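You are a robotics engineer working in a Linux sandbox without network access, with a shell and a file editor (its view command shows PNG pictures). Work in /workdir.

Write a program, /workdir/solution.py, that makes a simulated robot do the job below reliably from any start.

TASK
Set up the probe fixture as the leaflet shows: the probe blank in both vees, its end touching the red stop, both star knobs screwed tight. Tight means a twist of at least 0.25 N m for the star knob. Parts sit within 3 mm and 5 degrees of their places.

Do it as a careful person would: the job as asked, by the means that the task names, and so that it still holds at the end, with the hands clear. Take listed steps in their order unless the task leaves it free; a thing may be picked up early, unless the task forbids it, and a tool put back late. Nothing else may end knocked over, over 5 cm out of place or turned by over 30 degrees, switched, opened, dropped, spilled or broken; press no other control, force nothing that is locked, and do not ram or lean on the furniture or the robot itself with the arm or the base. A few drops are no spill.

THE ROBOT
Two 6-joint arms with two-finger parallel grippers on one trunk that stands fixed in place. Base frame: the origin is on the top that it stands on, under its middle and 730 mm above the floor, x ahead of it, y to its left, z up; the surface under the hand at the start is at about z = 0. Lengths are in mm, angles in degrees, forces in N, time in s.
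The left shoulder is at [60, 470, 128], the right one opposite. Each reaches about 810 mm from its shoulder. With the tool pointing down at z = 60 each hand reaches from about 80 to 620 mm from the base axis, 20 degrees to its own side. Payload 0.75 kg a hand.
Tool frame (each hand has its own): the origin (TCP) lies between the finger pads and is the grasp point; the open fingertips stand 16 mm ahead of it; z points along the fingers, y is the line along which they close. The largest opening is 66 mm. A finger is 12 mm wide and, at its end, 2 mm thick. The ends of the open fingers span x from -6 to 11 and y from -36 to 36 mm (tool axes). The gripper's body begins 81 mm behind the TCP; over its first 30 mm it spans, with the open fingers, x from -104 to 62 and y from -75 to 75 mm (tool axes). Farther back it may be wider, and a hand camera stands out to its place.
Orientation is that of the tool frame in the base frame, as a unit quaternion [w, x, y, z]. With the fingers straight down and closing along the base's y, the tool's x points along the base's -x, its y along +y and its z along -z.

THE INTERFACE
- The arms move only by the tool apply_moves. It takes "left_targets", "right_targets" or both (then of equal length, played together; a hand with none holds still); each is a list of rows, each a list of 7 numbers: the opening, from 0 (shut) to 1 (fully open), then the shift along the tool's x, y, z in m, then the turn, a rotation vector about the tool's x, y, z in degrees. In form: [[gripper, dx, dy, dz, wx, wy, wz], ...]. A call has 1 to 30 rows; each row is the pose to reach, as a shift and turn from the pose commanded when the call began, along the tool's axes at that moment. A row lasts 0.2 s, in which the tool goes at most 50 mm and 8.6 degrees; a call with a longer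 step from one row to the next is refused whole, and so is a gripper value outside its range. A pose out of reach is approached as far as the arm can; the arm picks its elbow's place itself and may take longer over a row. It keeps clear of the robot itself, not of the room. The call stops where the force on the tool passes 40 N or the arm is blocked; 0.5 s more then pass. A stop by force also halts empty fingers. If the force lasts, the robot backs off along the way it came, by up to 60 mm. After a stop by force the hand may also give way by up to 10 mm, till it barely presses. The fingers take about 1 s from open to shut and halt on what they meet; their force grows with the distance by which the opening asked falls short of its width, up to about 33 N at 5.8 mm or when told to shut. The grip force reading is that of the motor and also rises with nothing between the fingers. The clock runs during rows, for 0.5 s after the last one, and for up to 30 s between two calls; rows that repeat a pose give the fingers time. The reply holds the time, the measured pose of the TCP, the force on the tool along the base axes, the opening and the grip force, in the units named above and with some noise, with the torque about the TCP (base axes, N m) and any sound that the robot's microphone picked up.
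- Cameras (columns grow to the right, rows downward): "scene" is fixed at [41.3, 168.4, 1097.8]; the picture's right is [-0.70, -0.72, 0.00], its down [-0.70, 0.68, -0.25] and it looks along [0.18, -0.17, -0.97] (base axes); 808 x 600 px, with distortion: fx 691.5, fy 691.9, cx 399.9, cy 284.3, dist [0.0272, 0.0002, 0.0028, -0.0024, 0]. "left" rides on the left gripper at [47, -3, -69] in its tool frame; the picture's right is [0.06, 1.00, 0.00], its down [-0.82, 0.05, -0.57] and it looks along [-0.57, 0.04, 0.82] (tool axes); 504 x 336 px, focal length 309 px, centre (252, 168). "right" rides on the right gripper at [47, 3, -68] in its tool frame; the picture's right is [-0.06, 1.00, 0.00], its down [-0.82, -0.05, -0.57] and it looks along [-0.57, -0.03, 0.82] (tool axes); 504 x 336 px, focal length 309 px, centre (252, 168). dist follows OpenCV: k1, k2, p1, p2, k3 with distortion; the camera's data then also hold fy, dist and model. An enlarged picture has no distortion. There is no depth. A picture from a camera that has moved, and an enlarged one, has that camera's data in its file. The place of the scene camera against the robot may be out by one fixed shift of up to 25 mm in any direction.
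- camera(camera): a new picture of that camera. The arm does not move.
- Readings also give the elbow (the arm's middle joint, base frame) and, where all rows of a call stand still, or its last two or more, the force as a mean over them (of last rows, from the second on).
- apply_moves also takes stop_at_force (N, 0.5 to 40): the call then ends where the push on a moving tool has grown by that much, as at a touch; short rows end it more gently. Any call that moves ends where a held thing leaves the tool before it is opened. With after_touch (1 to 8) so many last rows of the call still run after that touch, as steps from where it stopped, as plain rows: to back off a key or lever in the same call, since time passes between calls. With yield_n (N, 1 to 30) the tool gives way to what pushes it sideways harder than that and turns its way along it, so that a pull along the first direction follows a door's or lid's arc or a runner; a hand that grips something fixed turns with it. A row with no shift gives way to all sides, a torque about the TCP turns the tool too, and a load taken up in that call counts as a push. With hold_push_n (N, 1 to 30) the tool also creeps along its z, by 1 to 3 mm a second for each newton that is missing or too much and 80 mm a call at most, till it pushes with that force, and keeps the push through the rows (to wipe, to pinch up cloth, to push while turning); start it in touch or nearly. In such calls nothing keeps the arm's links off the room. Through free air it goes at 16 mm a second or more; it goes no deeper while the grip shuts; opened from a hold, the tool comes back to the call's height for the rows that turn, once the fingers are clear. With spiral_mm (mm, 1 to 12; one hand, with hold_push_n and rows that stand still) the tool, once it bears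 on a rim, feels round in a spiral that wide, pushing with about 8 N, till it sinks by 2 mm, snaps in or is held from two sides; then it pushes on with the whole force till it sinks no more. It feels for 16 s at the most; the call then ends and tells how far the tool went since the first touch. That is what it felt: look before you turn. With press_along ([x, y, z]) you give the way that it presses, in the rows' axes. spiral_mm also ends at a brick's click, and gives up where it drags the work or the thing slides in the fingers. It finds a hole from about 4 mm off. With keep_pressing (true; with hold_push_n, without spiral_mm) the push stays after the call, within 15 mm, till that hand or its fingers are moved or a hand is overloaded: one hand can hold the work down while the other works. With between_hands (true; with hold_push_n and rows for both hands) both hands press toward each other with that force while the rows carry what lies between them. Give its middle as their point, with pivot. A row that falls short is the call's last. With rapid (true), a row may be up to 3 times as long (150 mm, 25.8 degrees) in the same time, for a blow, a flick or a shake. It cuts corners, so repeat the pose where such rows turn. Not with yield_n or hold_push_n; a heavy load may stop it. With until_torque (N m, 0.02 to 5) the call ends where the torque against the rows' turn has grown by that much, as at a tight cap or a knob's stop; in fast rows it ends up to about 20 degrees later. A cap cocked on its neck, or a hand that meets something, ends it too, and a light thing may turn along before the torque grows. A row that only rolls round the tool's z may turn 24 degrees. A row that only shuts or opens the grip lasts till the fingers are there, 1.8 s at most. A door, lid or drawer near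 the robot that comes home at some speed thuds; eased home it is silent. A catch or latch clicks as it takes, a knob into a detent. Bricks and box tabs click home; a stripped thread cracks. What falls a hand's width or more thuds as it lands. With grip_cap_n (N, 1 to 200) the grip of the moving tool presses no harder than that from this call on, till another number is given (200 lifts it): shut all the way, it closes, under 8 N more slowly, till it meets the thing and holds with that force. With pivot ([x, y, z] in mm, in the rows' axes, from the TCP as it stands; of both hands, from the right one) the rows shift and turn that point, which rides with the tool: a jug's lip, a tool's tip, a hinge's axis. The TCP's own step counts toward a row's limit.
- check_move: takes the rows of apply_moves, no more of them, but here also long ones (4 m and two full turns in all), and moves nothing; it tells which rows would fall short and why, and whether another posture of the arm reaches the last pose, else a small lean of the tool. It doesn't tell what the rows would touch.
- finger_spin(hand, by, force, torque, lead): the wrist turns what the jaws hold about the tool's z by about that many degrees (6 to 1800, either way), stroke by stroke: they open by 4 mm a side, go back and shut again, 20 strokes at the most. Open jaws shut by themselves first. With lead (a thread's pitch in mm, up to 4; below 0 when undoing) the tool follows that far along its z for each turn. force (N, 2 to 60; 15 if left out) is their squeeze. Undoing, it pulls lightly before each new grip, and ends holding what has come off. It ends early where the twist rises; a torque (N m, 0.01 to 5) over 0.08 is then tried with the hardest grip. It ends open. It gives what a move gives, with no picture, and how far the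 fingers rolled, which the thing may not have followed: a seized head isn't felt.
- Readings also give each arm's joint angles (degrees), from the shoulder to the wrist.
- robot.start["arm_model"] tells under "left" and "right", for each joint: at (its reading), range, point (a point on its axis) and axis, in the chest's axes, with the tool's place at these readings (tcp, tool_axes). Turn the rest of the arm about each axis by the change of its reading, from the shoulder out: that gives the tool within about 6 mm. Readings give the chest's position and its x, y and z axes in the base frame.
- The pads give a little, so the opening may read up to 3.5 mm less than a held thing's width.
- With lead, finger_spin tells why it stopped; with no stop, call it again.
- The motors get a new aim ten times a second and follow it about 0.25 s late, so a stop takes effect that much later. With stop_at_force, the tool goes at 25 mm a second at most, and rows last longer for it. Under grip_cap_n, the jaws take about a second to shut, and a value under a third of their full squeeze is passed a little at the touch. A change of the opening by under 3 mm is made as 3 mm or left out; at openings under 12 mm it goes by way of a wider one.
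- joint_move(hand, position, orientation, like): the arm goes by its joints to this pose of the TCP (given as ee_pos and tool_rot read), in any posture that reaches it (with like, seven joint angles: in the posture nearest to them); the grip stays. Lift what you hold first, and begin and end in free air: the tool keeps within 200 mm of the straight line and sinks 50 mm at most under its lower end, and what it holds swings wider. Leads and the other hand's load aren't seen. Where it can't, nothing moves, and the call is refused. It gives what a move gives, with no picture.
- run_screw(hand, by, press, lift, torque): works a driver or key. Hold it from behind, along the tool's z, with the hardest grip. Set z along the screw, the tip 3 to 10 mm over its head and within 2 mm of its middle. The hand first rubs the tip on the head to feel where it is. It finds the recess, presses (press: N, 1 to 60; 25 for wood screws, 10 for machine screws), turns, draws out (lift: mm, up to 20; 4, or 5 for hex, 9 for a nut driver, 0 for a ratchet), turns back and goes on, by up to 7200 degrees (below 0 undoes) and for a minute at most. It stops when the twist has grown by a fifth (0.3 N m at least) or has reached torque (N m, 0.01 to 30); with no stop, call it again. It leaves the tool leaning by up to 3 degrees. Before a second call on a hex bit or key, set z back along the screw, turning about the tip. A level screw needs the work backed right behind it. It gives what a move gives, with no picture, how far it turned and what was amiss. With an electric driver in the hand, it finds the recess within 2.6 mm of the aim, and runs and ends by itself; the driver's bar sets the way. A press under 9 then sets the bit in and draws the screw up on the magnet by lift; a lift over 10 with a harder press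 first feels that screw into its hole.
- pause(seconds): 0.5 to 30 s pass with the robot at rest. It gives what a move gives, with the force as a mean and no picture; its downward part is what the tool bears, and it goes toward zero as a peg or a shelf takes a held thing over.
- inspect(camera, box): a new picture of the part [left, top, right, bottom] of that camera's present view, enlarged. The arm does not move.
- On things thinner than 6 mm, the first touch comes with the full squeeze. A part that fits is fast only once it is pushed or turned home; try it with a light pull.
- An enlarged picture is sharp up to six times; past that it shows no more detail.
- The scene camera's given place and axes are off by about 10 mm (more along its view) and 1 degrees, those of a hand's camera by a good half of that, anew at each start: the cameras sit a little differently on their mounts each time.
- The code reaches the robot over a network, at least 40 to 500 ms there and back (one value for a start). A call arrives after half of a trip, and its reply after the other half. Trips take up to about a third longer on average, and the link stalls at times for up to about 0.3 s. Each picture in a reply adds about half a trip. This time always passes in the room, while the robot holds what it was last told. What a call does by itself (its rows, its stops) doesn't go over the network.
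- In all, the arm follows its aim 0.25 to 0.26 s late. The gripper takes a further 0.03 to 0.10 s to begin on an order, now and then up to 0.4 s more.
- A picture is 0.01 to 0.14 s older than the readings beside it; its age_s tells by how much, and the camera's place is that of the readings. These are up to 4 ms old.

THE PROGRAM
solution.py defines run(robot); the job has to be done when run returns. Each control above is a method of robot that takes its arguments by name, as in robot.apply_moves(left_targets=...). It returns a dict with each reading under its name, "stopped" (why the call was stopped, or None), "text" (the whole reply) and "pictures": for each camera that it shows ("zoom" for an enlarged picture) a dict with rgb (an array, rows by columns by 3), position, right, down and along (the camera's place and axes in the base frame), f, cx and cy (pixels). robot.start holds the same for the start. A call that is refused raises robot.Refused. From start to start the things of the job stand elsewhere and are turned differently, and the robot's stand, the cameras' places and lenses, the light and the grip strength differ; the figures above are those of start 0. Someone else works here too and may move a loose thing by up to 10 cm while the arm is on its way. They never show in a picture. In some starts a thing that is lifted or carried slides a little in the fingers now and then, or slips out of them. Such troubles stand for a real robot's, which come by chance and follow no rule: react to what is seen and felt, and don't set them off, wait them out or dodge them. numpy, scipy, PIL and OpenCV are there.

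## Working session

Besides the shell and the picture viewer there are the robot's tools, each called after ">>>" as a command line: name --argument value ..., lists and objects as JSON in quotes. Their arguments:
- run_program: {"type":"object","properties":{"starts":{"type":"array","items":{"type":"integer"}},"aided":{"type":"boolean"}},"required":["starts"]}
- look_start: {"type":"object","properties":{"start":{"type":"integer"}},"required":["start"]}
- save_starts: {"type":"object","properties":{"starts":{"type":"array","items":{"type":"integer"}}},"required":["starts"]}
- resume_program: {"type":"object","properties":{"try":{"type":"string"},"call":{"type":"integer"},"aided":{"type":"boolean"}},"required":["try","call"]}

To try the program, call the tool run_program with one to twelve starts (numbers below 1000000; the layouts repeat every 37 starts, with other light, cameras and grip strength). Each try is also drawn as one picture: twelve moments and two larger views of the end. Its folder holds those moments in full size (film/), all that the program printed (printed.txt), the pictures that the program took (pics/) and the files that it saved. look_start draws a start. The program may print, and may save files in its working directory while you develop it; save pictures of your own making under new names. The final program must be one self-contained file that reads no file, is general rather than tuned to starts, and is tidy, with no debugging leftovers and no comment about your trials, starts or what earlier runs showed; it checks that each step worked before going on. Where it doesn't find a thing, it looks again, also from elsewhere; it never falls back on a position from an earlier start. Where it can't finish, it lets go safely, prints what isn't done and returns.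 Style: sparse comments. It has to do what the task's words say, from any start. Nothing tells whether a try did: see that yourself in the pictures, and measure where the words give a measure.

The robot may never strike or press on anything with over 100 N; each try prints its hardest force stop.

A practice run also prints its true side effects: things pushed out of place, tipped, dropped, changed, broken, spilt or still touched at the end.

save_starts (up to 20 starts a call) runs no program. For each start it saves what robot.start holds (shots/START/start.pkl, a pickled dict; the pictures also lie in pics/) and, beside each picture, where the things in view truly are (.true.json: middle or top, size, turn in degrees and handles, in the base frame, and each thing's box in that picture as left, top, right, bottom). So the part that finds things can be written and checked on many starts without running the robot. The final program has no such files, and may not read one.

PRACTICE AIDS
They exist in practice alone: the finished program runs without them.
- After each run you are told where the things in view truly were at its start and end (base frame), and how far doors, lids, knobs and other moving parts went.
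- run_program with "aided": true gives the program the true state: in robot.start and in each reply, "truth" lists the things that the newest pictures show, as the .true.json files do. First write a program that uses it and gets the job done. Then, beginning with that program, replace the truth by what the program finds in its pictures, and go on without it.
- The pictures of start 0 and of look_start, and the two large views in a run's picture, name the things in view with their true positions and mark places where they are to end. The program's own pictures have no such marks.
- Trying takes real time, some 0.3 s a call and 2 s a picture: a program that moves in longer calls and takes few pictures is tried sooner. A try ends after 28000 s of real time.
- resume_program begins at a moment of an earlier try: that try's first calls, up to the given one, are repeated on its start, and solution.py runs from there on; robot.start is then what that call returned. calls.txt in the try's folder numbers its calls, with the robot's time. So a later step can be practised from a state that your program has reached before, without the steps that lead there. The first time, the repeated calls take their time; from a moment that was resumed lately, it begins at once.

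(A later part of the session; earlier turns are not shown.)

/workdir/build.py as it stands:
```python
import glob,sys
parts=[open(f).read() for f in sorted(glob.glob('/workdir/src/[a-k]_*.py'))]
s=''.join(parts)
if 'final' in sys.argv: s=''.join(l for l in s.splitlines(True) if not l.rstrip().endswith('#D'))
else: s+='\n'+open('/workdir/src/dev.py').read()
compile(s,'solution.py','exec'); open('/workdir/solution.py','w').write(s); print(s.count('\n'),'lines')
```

```bash
cd /workdir && ls && wc -l src/*.py solution.py
```

```text
an_kf.py
an_move.py
an_move2.py
an_move3.py
build.py
cal1.py
common.py
det0.py
det1.py
det2.py
dims.py
dims2.py
ed.py
ev_cal.py
ev_gauge.py
ev_gauge0.py
fits.py
lint.py
logs.py
mk_gauge.py
mont.py
old
pics
plot.py
replay.py
replay_old.py
runs
shots
shots.py
show.py
solution.py
src
st_in.py
start0
t1.py
t_all.py
t_gap.py
t_knob.py
t_knob2.py
t_plan.py
tmp
tr.py
tr2.py
   132 src/a_base.py
   210 src/b_sight.py
   276 src/c_calib.py
   159 src/d_shapes.py
    41 src/dev.py
   112 src/e_parts.py
   243 src/f_terrain.py
   167 src/g_arm.py
   183 src/h_motion.py
   235 src/i_scene.py
   389 src/j_job.py
    23 src/state.py
  2148 solution.py
  4318 total
```

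```bash
cd /workdir && cat src/j_job.py
```

```text
STOP_SHORT = 7.0
KNOB_PITCH, KNOB_TORQUE, KNOB_OPENING = 1.25, 0.4, 52.0
PINCH = FINGERTIP - 4 * UP


class Load:
    """A part in the fingers: its pose in tool axes, and the likeness by which the grasp was planned."""

    def __init__(self, part, T, likeness, width):
        self.part, self.kind, self.T, self.likeness, self.width = part, part.kind, T, likeness, width

    @property
    def holds(self):
        return inv(self.T @ self.likeness)[None], np.array([self.width]), np.zeros(1)


class Job(Scene):
    def gauge(self, arm):
        """Measures the part in the fingers, where it may have slid or turned."""
        load, shape, pose, terrain = arm.held, arm.held.kind.shape, arm.pose, self.terrain()

        def cover(eye, X):
            return terrain.hides(apply(pose, eye), apply(pose, X))

        if arm.width < load.width - 5:
            raise Mishap(f"the {load.kind.name} left the fingers")
        view = arm.look(apply(pose @ load.T, shape.centre), min(2.2 * shape.radius + 10, 100))
        view.set_pose(arm.rig.mount)
        search, slides = Search(load.kind, [view]), np.array([(x, 0, z) for x in range(-6, 7) for z in range(-8, 9, 2)])
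        poses = [fit_pose(shape, load.T, [view], (2, 1.2, 0.8, 0.5), information(0.7, 1.5, 0.7, 1.2, 0.4, 1.2), cover)]
        for angle in range(-28, 29, 4):
            trials = shifted([nudged(load.T, np.r_[0, angle, 0, 0, 0, 0], PINCH)] * len(slides), slides)
            merit = search.merit(*search.as_guesses(trials), 1.2) - 0.01 * np.linalg.norm(slides, axis=1)
            poses.append(fit_pose(shape, trials[merit.argmax()], [view], (1.5, 1, 0.6), information(0.7, 3, 0.7, 2, 0.4, 2), cover))
        shares, moves = np.array([support(shape, T, [view], cover)[0] for T in poses]), poses @ inv(load.T)
        doubts = [0.008 * np.linalg.norm(rotvec(D[:3, :3])) + 0.03 * np.linalg.norm(apply(D, PINCH) - PINCH) for D in moves]
        best = (shares - doubts - 0.04 * (np.arange(len(poses)) > 0)).argmax()
        log('  gauge', best, shares[[0, best, shares.argmax()]], apply(poses[best], load.kind.point) - apply(load.T, load.kind.point), rotvec(poses[best][:3, :3] @ load.T[:3, :3].T), 'w %.1f' % arm.width)  #D
        note_fit(load.kind, poses[best], [view], terrain, load.T)  #D
        if shares[best] > 0.25:
            load.T = poses[best]
        elif arm.width < max(load.width - 4, 0.8):
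            raise Mishap(f"the {load.kind.name} is not in the fingers")

    def come_near(self, arm, part, tool, offset):
        """Travels to an offset from a tool pose; a pose that proves out of reach is shunned for that part."""
        try:
            self.travel(arm, shifted(tool, offset))
            arm.check_reach(tool)
        except OutOfReach:
            part.shunned.append((arm, tool))
            raise

    def reach_for(self, arm, part, tool, width):
        """Brings the open fingers round a part."""
        kind, terrain, grasp = part.kind, self.terrain(part), inv(part.T) @ tool
        arm.grip = min(opening_for(terrain, tool, width) / FULL_WIDTH, 1)
        self.come_near(arm, part, tool, 40 * retreat(tool))
        views, part.views = part.views, []
        for height in (40, 14):
            views = views + [arm.look(part.centre, min(2 * kind.shape.radius + 20, 110))]
            T = fitted(kind, part.T, views, terrain)
            share = support(kind.shape, T, views[-1:], terrain.hides)[0]
            log('  near', height, apply(T, kind.shape.centre) - part.centre, 'share %.2f' % share)  #D
            note_fit(kind, T, views, terrain, part.T)  #D
            if share < 0.25 and height == 40:
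                raise Mishap(f"the {kind.name} is no longer where it was")
            part.T, tool = T, T @ grasp
            if height == 40:
                arm.place(shifted(tool, 24 * retreat(tool)), pace=12)
                arm.place(shifted(tool, 14 * retreat(tool)))
        arm.place(shifted(tool, 5 * retreat(tool)), free=False)
        short = arm.place(tool, free=False)[2]
        log('  at grasp', apply(arm.pose, FINGERTIP) - apply(tool, FINGERTIP), 'opening %.0f' % (arm.grip * 66))  #D
        if abs(short) > 1.3:
            extra = np.clip(short, 0, 3)
            short = arm.place(shifted(tool, -extra * UP), free=False)[2] - extra
            log('  at grasp', apply(arm.pose, FINGERTIP) - apply(tool, FINGERTIP))  #D
        if short > 2.5:
            part.shunned.append((arm, tool))
            raise Mishap(f"the fingers met something beside the {kind.name}")

    def grip(self, arm, part, grasp, tool):
        kind, width = part.kind, part.kind.widths[grasp]
        likeness = inv(part.T) @ tool @ inv(kind.grasps[grasp])
        self.reach_for(arm, part, tool, width)
        arm.open_to(0)
        T = inv(arm.pose) @ part.T
        pinch, across = apply(T @ likeness, kind.pinches[grasp]), (T @ likeness @ kind.grasps[grasp])[:3, 1]
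        log('  shut w %.1f' % arm.width, 'off %.1f' % pinch[1], np.degrees(np.cross(across, [0, 1, 0])))  #D
        if not width - 5 < arm.width < width + 3:
            part.shunned.append((arm, tool))
            raise Mishap(f"the fingers did not close on the {kind.name} as they should")
        arm.hold(Load(part, nudged(T, np.r_[np.degrees(np.cross(across, [0, 1, 0])), 0, -pinch[1], 0], pinch), likeness, width))

    def release(self, arm):
        """Opens just wide enough and draws the fingers up."""
        load = arm.held
        load.part.T = arm.pose @ load.T
        arm.hold(None)
        arm.open_to(opening_for(self.terrain(load.part), arm.pose, load.width))
        arm.slide(shifted(arm.pose, 45 * retreat(arm.pose)), 12)

    def hover(self, arm, goal, rise):
        """Carries the load to above a goal; returns the likeness of the goal that suits the arm."""
        load = arm.held
        for _ in range(3):
            station = Station([arm], self.terrain(), load.part, goal, load.holds)
            if np.isfinite(station.costs[0, 0]):
                with contextlib.suppress(OutOfReach):
                    self.come_near(arm, load.part, station.tools[0, 0], rise * UP)
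                    return inv(goal) @ station.tools[0, 0] @ load.T
        raise Mishap(f"the {load.kind.name} cannot be put down as it is held")

    def set_down(self, arm, goal):
        """Puts the load on the mat; one that may roll is let go without being pressed down."""
        goal, kind = goal @ self.hover(arm, goal, 25), arm.held.kind
        self.gauge(arm)
        tool, point = shifted(goal, (1 if kind.rolls(goal) else -0.4) * UP) @ inv(arm.held.T), apply(arm.held.T, kind.shape.centre)
        for height in (12, 4):
            arm.place(shifted(tool, height * UP), point)
        short = arm.place(tool, point, 3, False)[2]
        log('  set down', short, arm.reply[arm.side + '_ft_force'])  #D
        if short > 1.5:
            arm.place(shifted(tool, -min(short - 0.7, 2.5) * UP), point, 3, False)
            log('  set down', apply(arm.pose, point) - apply(tool, point), arm.reply[arm.side + '_ft_force'])  #D
        self.release(arm)

    def line_up(self, arm, seat):
        """Hovers over a seat with the load and the plate freshly measured; returns the load's pose when home."""
        load = arm.held
        likeness, before = self.hover(arm, self.plate.T @ seat, load.kind.entry + 20), load.T
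        self.gauge(arm)
        if not self.check_plate(arm, arm.look()) or np.linalg.norm(rotvec(load.T[:3, :3] @ before[:3, :3].T)) > 4:
            likeness = self.hover(arm, self.plate.T @ seat, load.kind.entry + 20)
            self.gauge(arm)
        return self.plate.T @ seat @ likeness

    def engage(self, arm, goal):
        """Lowers the load a little way onto its mate; tells whether it went in."""
        load, kind = arm.held, arm.held.kind
        tool, point = goal @ inv(load.T), apply(load.T, kind.point)
        for _ in range(3):
            arm.place(shifted(tool, (kind.entry + 10) * UP), point)
            error = arm.place(shifted(tool, (kind.entry + 3) * UP), point)
            log('  over', error)  #D
            if np.hypot(*error[:2]) < 1:
                break
        for extra in (0, 2):
            error = arm.place(shifted(tool, (max(kind.entry - 4, 0) - extra) * UP), point, 3, False)
            log('  in', error - extra * UP, arm.reply[arm.side + '_ft_force'])  #D
            if error[2] - extra < 2:
                return np.hypot(*error[:2]) < 2.5
        return False

    def lower(self, arm, goal):
        """Lowers the engaged load home, with a slight twist where it sticks; tells whether it is in far enough to let go."""
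        load, kind = arm.held, arm.held.kind
        point = apply(load.T, kind.point)
        for turn in (0, 2.5, -2.5, 5, -5):
            tool = nudged(goal, np.r_[turn * UP, 0, 0, 0], apply(goal, kind.point)) @ inv(load.T)
            for height in (10, 5, -1):
                if apply(arm.pose, point)[2] - apply(tool, point)[2] > height + 2.5 or height < 0:
                    error = arm.place(shifted(tool, height * UP), point, 5, False)
                    log('  down', turn, height, error, arm.reply[arm.side + '_ft_force'])  #D
                    if error[2] > 2.8:
                        break
            if error[2] <= 2.8:
                break
            arm.place(shifted(arm.pose, 3 * UP), point, 3, False)
        self.gauge(arm)
        return (apply(arm.pose @ load.T, kind.point) - apply(goal, kind.point))[2] < max(kind.entry - 6, 3.5)

    def insert(self, arm, seat):
        """Carries the load to its seat and leaves it there; after some misses it is tried a little to the sides."""
        for offset in [np.zeros(3)] * 3 + [1.3 * heading(a) for a in (0, 120, 240)]:
            goal = shifted(self.line_up(arm, seat), offset)
            if self.engage(arm, goal) and self.lower(arm, goal):
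                if arm.held.kind is BLANK:
                    self.push_to_stop(arm)
                return self.release(arm)
            log('  missed')  #D
            arm.slide(shifted(arm.pose, (goal - arm.pose @ arm.held.T)[2, 3] * UP + (arm.held.kind.entry + 12) * UP), 8, False)
        raise Mishap(f"the {arm.held.kind.name} would not go in")

    def push_to_stop(self, arm):
        """Slides the held blank along the vees; tells whether the hand was held back."""
        start, way = arm.pose, self.plate.T[:3, 0]
        for length in range(4, 23, 3):
            behind = -arm.place(shifted(start, length * way + 0.3 * UP), pace=2, free=False) @ way
            log('  pushed', length, '%.1f' % behind, arm.reply[arm.side + '_ft_force'])  #D
            if behind > 3.5:
                return True
        return False

    def measure_seated(self, arm, part, seat):
        """Looks at a part on its mate; returns how far it is from sitting right, or infinity if it is not there."""
        kind, terrain, span = part.kind, self.terrain(part), min(2 * part.kind.shape.radius + 25, 110)
        goal = self.plate.T @ seat
        goal = goal @ min(kind.likenesses, key=lambda L: np.linalg.norm(goal @ L - part.T))
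        views, part.views = [arm.look(apply(goal, kind.shape.centre), span)], []
        for _ in range(2):
            views += self.circle(arm, apply(goal, kind.shape.centre), 140, 1, span, views)
            spins = spun(42)[:6] if kind is KNOB else [frame()]
            trials = [shifted(goal @ L, height * UP) for height in np.arange(0, kind.entry + 10 * (kind is KNOB) + 1, 2.0) for L in spins]
            trials.sort(key=lambda T: -support(kind.shape, T, views, terrain.hides)[0])
            trials = [fit_pose(kind.shape, T, views, (1.5, 1, 0.6), information(1, 1, 3, 1, 1, 1.5), terrain.hides) for T in trials[:5] + [goal]]
            shares = [support(kind.shape, T, views, terrain.hides)[0] for T in trials]
            T = trials[int(np.argmax(shares))]
            off, tilt = apply(T, kind.point) - apply(goal, kind.point), np.linalg.norm(rotvec(T[:3, :3] @ goal[:3, :3].T)[:2])
            log('  seated', kind.name, off, 'tilt %.1f' % tilt, np.array(shares))  #D
            note_fit(kind, T, views, terrain, goal)  #D
            if max(shares) > 0.35:
                part.T, part.views = T, views
                return max(off[2], np.hypot(*off[:2]) - 1.5 - 4 * (kind is BLANK), tilt - 2.5)
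        return np.inf

    def install(self, kind, seat):
        """Brings a loose part to a seat, or a step nearer to it; returns the part once it sits there."""
        part = self.locate(kind)
        aim = shifted(seat, [-STOP_SHORT * (kind is BLANK), 0, 0])
        goal = self.plate.T @ aim
        part.favour -= 0.4
        arm, grasp, tool, target = plan_transfer(self.arms, self.terrain(part), self.mat, part, goal)
        self.grip(arm, part, grasp, tool)
        part.favour = 1
        arm.slide(shifted(arm.pose, 50 * UP), 12)
        self.gauge(arm)
        if target is not goal:
            return self.set_down(arm, target)
        self.insert(arm, aim)
        if self.measure_seated(arm, part, seat) < (4 if kind is KNOB else 1.8):
            part.seat, part.views, part.shunned = seat, [], []
            return part

    def seated(self, kind):
        return [part for part in self.parts if part.kind is kind and part.seat is not None]

    def gap_to_stop(self, blank):
        """Measures the blank's end where it shows against the red of the stop."""
        (stop,), line = self.seated(STOP), self.plate.T @ blank.seat
        point = apply(line, [0, 0, BLANK_LENGTH])
        views = self.circle(self.nearest_arm(point), point, 130, 2, 36, facing=line[:3, 2])
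        stop.T = fit_pose(STOP.shape, stop.T, views, (1, 0.6, 0.4), information(0.5, 0.5, 1, 1, 1, 0.5), self.terrain(stop).hides)
        line = fit_pose(BLANK.shape, line, views, (1, 0.6, 0.4), information(0.1, 0.1, 0.1, 0.7, 0.7, 0.3), self.terrain(blank).hides)
        gaps = []
        for view in views:
            axis = apply(line, np.arange(BLANK_LENGTH - 12, BLANK_LENGTH + 3, 0.1)[:, None] * UP)
            across = unit(np.cross(view.eye - point, line[:3, 2]))
            strip = axis + 2 * np.cross(line[:3, 2], across) + np.linspace(-0.7, 0.7, 5)[:, None, None] * across
            red = is_red(view.tones(view.project(strip))).mean(0)
            end = axis[np.argmin(np.cumsum(red - 0.5))]
            gaps.append(np.linalg.norm((end - apply(stop.T, [0, 0, 33]))[:2]) - STOP_RADIUS - BLANK_CHAMFER)
        log('gap', np.array(gaps), [round(float(unit(point - view.eye) @ line[:3, 2]), 2) for view in views])  #D
        note_fit(BLANK, line, views, self.bare, stop.T)  #D
        return np.mean(gaps)

    def butt(self, blank):
        """Tells whether the blank's end touches the stop, after a push if it is not seen to."""
        if abs(self.gap_to_stop(blank)) < 0.8:
            return True
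        station = Station(self.arms, self.terrain(blank), blank, blank.T, (BLANK.grasps, BLANK.widths, BLANK.flaws))
        a, grasp = np.unravel_index(station.costs.argmin(), station.costs.shape)
        if not np.isfinite(station.costs[a, grasp]):
            return False
        arm = self.arms[a]
        blank.views = self.circle(arm, blank.centre, 140, 1, 70)
        self.grip(arm, blank, grasp, station.tools[a, grasp])
        try:
            return self.push_to_stop(arm)
        finally:
            self.release(arm)

    def spinning_pose(self, knob):
        """The arm that suits best, its pose round the knob at the start of a stroke, and that stroke's length."""
        terrain, rolls, choices = self.terrain(knob), np.arange(-150, 151, 15), []
        middle = apply(self.plate.T @ knob.seat, (KNOB_SEAT - THREAD_START + 11) * UP)
        for arm in self.arms:
            for lean in (0, 2, 4, 6):
                R = tool_axes(azimuth(middle - arm.chain.shoulder), lean)
                tools = np.array([frame(R @ rot(roll * UP), middle - FINGERTIP[2] * R[:, 2]) for roll in rolls])
                costs = posture_cost(arm, tools) + crowding_cost(terrain, tools, np.full(len(rolls), KNOB_OPENING))
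                costs += lean + 2 * sum(other is arm for other, _ in knob.shunned)
                for free, in ndimage.find_objects(ndimage.label(np.isfinite(costs))[0]):
                    if np.ptp(rolls[free]) >= 60:
                        choices.append((costs[free].mean() + 900 / np.ptp(rolls[free]), arm, tools[free][0], np.ptp(rolls[free])))
        if not choices:
            raise Unfinished("a star knob is out of reach for turning")
        return min(choices, key=lambda choice: choice[0])[1:]

    def screw(self, arm, tool, stroke):
        """Turns the knob stroke by stroke, slowly once it resists; tells whether it stood against the full twist."""
        left, firm = 1.3 * 360 * (THREAD_START - KNOB_SEAT) / KNOB_PITCH, False
        while left > 0:
            error = arm.place(tool, FINGERTIP[2] * UP, free=False)
            start = arm.q[5]
            arm.open_to(0)
            log('  stroke', error, 'w %.1f' % arm.width, arm.reply[arm.side + '_ft_torque'], arm.reply[arm.side + '_ft_force'])  #D
            if error[2] > 6 or not 34 < arm.width < 43:
                raise Mishap("the fingers did not close round the star knob")
            stop = arm.roll(60, 2.5, until_torque=KNOB_TORQUE) if firm else arm.roll(stroke, 12, until_torque=KNOB_TORQUE / 2)
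            turned = arm.q[5] - start
            log('    turned %.0f' % turned, firm, stop, arm.reply[arm.side + '_ft_torque'], arm.reply[arm.side + '_ft_force'], apply(arm.pose, FINGERTIP[2] * UP) - apply(tool, FINGERTIP[2] * UP))  #D
            arm.open_to(KNOB_OPENING)
            if stop:
                arm.rebase()
            if arm.roll(start - arm.q[5]):
                arm.rebase()
                raise Mishap("the hand met something beside the star knob")
            if stop and firm:
                return True
            left, firm = left - max(turned, 60), bool(stop)
        return False

    def tighten(self, knob):
        arm, tool, stroke = self.spinning_pose(knob)
        log('tighten', arm.side, stroke, arm.rig.rough_joints(tool))  #D
        arm.grip, above = KNOB_OPENING / FULL_WIDTH, raised(arm, tool, apply(tool, FINGERTIP)[2] + 42)
        self.come_near(arm, knob, tool, (above - tool)[:3, 3])
        if not self.check_plate(arm, arm.look()):
            return False
        arm.slide(shifted(tool, 6 * UP), 8, False)
        tight = self.screw(arm, tool, stroke)
        arm.slide(above, 12)
        return self.measure_seated(arm, knob, shifted(knob.seat, (KNOB_SEAT - THREAD_START) * UP)) < 1.5 and tight

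    def recover(self, arm):
        """Sets down what the arm still holds and lifts it clear."""
        for _ in range(3):
            with contextlib.suppress(Mishap):
                load = arm.held
                if load and arm.width > max(load.width - 5, 0.8):
                    arm.slide(shifted(arm.pose, 35 * UP), 10, False)
                    self.gauge(arm)
                    stations = relay_stations([arm], self.terrain(), self.mat, load.part, load.holds)
                    stations.append(Station([arm], self.terrain(), load.part, load.part.T, load.holds, 12))
                    self.set_down(arm, min(stations, key=lambda station: station.costs[0, 0] + station.toll).T)
                break
        if arm.held:
            part, T = arm.held.part, arm.pose @ arm.held.T
            part.T = shifted(T, (self.bare.floor[self.bare.cells(T[:3, 3])] - part.kind.lowest(T)) * UP)
            arm.hold(None)
        with contextlib.suppress(Mishap):
            if arm.grip == 0:
                arm.open_to(arm.width + 12)
            if apply(arm.pose, FINGERTIP)[2] < 100:
                arm.slide(shifted(arm.pose, 40 * retreat(arm.pose)), 12, False)

    def persist(self, tries, step, *details):
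        """Repeats a step until it has worked; after a mishap the hand is freed and things are looked at anew."""
        trouble = "the step did not work"
        for _ in range(tries):
            try:
                if result := step(*details):
                    return result
            except (Mishap, self.arms[0].robot.Refused) as mishap:
                log('MISHAP', mishap)  #D
                trouble = str(mishap)
                for part in self.parts:
                    part.views = []
                if self.busy:
                    self.recover(self.busy)
        raise Unfinished(trouble)


def run(robot):
    robot = Rec(robot)  #D
    job = Job(robot)
    left = [f"{kind.name} {k + 1} of {len(kind.seats)}" for kind in STEPS for k in range(len(kind.seats))]
    try:
        job.survey()
        for kind in STEPS:
            if kind in (STRAP, KNOB):
                job.persist(4, job.butt, *job.seated(BLANK))
            for seat in kind.seats:
                part = job.persist(16, job.install, kind, seat)
                if kind is KNOB:
                    job.persist(6, job.tighten, part)
                left.pop(0)
        print("The probe fixture is set up.")
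    except (Unfinished, Mishap, robot.Refused) as reason:
        print(f"Stopped: {reason}. Not done: {', '.join(left)}.")
    for arm in job.arms:
        with contextlib.suppress(Mishap, robot.Refused):
            job.recover(arm)
            job.park(arm)
    finish()  #D
```

```bash
cd /workdir && cat src/g_arm.py
```

```text
class Mishap(Exception):
    """A step went wrong in a way that looking again may mend."""


class OutOfReach(Mishap):
    """The arm did not get to a pose."""


class Friction:
    """How far an arm's joints trail their command; offsets and the dead bands' sizes are learnt on the way."""

    NOISE = 0.12

    def __init__(self, rig):
        self.rig, self.learnt, self.doubt = rig, np.zeros(12), np.diag([0.3] * 6 + [0.12] * 6) ** 2

    def model(self, q, way):
        load = self.rig.weight_torques(q)
        middle = np.array([0, 0.19 + 0.17 * load[0], 0.4, 0, 0.02 + 0.45 * load[3], 0])
        drag = -way * np.array([0.135, 0.465 + 0.095 * abs(load[0]), 0.45, 0.14, 0.2, 0.2])
        return middle + drag, np.hstack([np.eye(6), np.diag(drag)])

    def lead(self, q, way):
        """The command at which the joints stop at q when they come that way."""
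        lag, slopes = self.model(q, way)
        return np.clip(q - lag - slopes @ self.learnt, *self.rig.chain.range.T)

    def unsettle(self, spread):
        self.doubt[:6, :6] += np.eye(6) * np.square(spread)

    def learn(self, q, way, error):
        H = self.model(q, way)[1][way != 0]
        S = H @ self.doubt @ H.T + self.NOISE ** 2 * np.eye(len(H))
        gain, most = self.doubt @ H.T @ np.linalg.inv(S), 2.5 * np.sqrt(np.diag(S))
        self.learnt += gain @ np.clip(error[way != 0], -most, most)
        self.doubt -= gain @ H @ self.doubt


class Arm:
    """One arm, steered in true poses; its commands lead the joints by their friction."""

    IDLE = np.array([0.06, 0.06, 0.09, 0.2, 0.2, 0.2])
    NEW_LOAD = np.array([0, 0.15, 0.08, 0, 0.08, 0])

    def __init__(self, robot, side):
        self.robot, self.side = robot, side
        self.rig = Rig(robot.start, side)
        self.chain, self.sign = self.rig.chain, 1 if side == "left" else -1
        self.grip, self.held = 1.0, None
        self.take(robot.start)
        self.aim, self.friction = self.q, Friction(self.rig)

    def take(self, reply):
        self.reply = reply
        self.q = self.chain.inverse(read_pose(reply, self.side))
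        self.width = reply[self.side + "_width"]

    @property
    def pose(self):
        return self.rig.true_pose(self.q)

    def rebase(self):
        """After a stop the robot's command is unknown; a move by the joints sets it anew."""
        self.aim = self.friction.lead(self.q, np.zeros(6))
        T = self.chain.forward(self.aim)
        x, y, z, w = Rotation.from_matrix(T[:3, :3]).as_quat().tolist()
        try:
            self.take(self.robot.joint_move(hand=self.side, position=T[:3, 3].tolist(), orientation=[w, x, y, z],
                                            like=list(self.reply[self.side + "_joint angles"])))
            self.friction.unsettle(0.06)
        except self.robot.Refused:
            log('REBASE refused')  #D
            self.friction.unsettle(1.0)

    def rows(self, poses):
        back = inv(self.chain.forward(self.aim))
        return {self.side + "_targets": [[self.grip, *(D[:3, 3] / 1000).tolist(), *rotvec(D[:3, :3]).tolist()] for D in back @ poses]}

    def send(self, aims):
        for k in range(0, len(aims), 30):
            some = aims[k:k + 30]
            self.take(self.robot.apply_moves(**self.rows(np.array([self.chain.forward(q) for q in some]))))
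            self.aim = some[-1]
            if self.reply["stopped"] or "short by" in self.reply["text"]:
                stop = self.reply["stopped"]
                log('SHORT', [l for l in self.reply['text'].split('\n') if 'short by' in l][:1], self.q, self.reply[self.side + '_ft_force'])  #D
                self.rebase()
                raise Mishap(f"the {self.side} arm was stopped: {stop}") if stop else OutOfReach(f"the {self.side} arm fell short")

    def check_reach(self, T):
        """Asks the robot whether it gets to a pose nearby without meeting itself."""
        rows = self.rows(self.chain.forward(self.friction.lead(self.rig.joints_for(T), np.zeros(6)))[None])
        if "fall short" in self.robot.check_move(**rows)["text"]:
            raise OutOfReach(f"the {self.side} arm would fall short")

    def steps(self, a, b, pace):
        """Rows from one joint vector to another, at most pace millimetres each."""
        n = 1
        while True:
            rows = np.linspace(a, b, n + 1)
            poses = [self.chain.forward(q) for q in rows]
            moves = [inv(A) @ B for A, B in zip(poses, poses[1:])]
            over = max(max(np.linalg.norm(D[:3, 3]) / pace, np.linalg.norm(rotvec(D[:3, :3])) / 8.3) for D in moves)
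            if over <= 1:
                return list(rows[1:])
            n = max(n + 1, int(n * over))

    def follow(self, path, pace=45.0, rest=1, free=True):
        """Moves through joint vectors; the first row takes up the slack, and moves in free air teach the friction."""
        ways = [np.sign(b - a) * (np.abs(b - a) > self.IDLE) for a, b in zip([self.q, *path], path)]
        rows = self.steps(self.aim, self.friction.lead(self.q, ways[0]), 45)
        for q, way in zip(path, ways):
            rows += self.steps(rows[-1], self.friction.lead(q, way), pace)
        self.friction.unsettle(0.05 * min(np.abs(path[-1] - self.q).max() / 30, 1) ** 0.5)
        self.send(rows + rows[-1:] * rest)
        note('move', side=self.side, target=path[-1], q=self.q, aim=self.aim, way=ways[-1], free=free and rest, bias=self.friction.learnt.copy(), held=self.held and self.held.kind.name, load=self.rig.weight_torques(self.q))  #D
        if free and rest:
            self.friction.learn(path[-1], ways[-1], self.q - path[-1])

    def straight(self, T, start=None):
        start = self.pose if start is None else start
        d, turn = T[:3, 3] - start[:3, 3], rotvec(T[:3, :3] @ start[:3, :3].T)
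        n = int(np.linalg.norm(d) / 25) + 1
        return [self.rig.joints_for(frame(rot(turn * k / n) @ start[:3, :3], start[:3, 3] + d * k / n)) for k in range(1, n + 1)]

    def slide(self, T, pace=20.0, free=True):
        self.follow(self.straight(T), pace, 1, free)

    def place(self, T, point=FINGERTIP, pace=6.0, free=True):
        """A short move that puts a point of the tool where T has it; wrist joints that are near enough stay."""
        q = self.rig.joints_for(T)
        q[3:] = np.where(np.abs(q - self.q) < self.IDLE, self.q, q)[3:]
        origins, axes, _ = self.chain.links(q)
        J = np.radians(np.cross(axes[:3], apply(T, point) - origins[:3])).T
        q[:3] += np.linalg.solve(J.T @ J + 0.01 * np.eye(3), J.T @ (apply(T, point) - apply(self.rig.true_pose(q), point)))
        self.follow([q], pace, 1, free)
        return apply(self.pose, point) - apply(T, point)

    def roll(self, by, pace=24.0, **limits):
        """Rolls the wrist alone; tells why that was stopped, if it was. A stop calls for a rebase."""
        angles = np.linspace(0, by, int(abs(by) / pace) + 2)[1:]
        self.take(self.robot.apply_moves(**{self.side + "_targets": [[self.grip, 0, 0, 0, 0, 0, a] for a in wrap(angles).tolist()]}, **limits))
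        self.aim = self.aim + [0, 0, 0, 0, 0, by]
        return self.reply["stopped"]

    def hold(self, load):
        self.held = load
        self.friction.unsettle(self.NEW_LOAD)

    def open_to(self, width):
        self.grip = float(np.clip(width / FULL_WIDTH, 0, 1))
        self.send([self.aim] * 2)

    def look(self, point=None, span=60.0):
        """A picture, enlarged about a point to that many millimetres of height if one is given."""
        if point is None:
            picture = self.robot.camera(camera=self.side)["pictures"][self.side]
        else:
            c = apply(inv(self.rig.camera_pose(self.q)), point)
            half = np.clip(span / 2 * LENS / max(c[2], 1), 28, 168) * np.array([1.5, 1])
            middle = np.clip(c[:2] / max(c[2], 1) * LENS + [252, 168], half, [504, 336] - half)
            box = np.round([*(middle - half), *(middle + half)]).astype(int).tolist()
            picture = self.robot.inspect(camera=self.side, box=box)["pictures"]["zoom"]
        self.rig.tie(read_pose(self.reply, self.side), lens_frame(picture))
        return View(self.rig, picture, self.width)
```

```bash
cd /workdir && export OMP_NUM_THREADS=1 && python build.py && python lint.py | grep -v "unused local"
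```

```text
2148 lines
never read: ['__getattr__', 'call', 'cover', 'marks', 'shifts']
```

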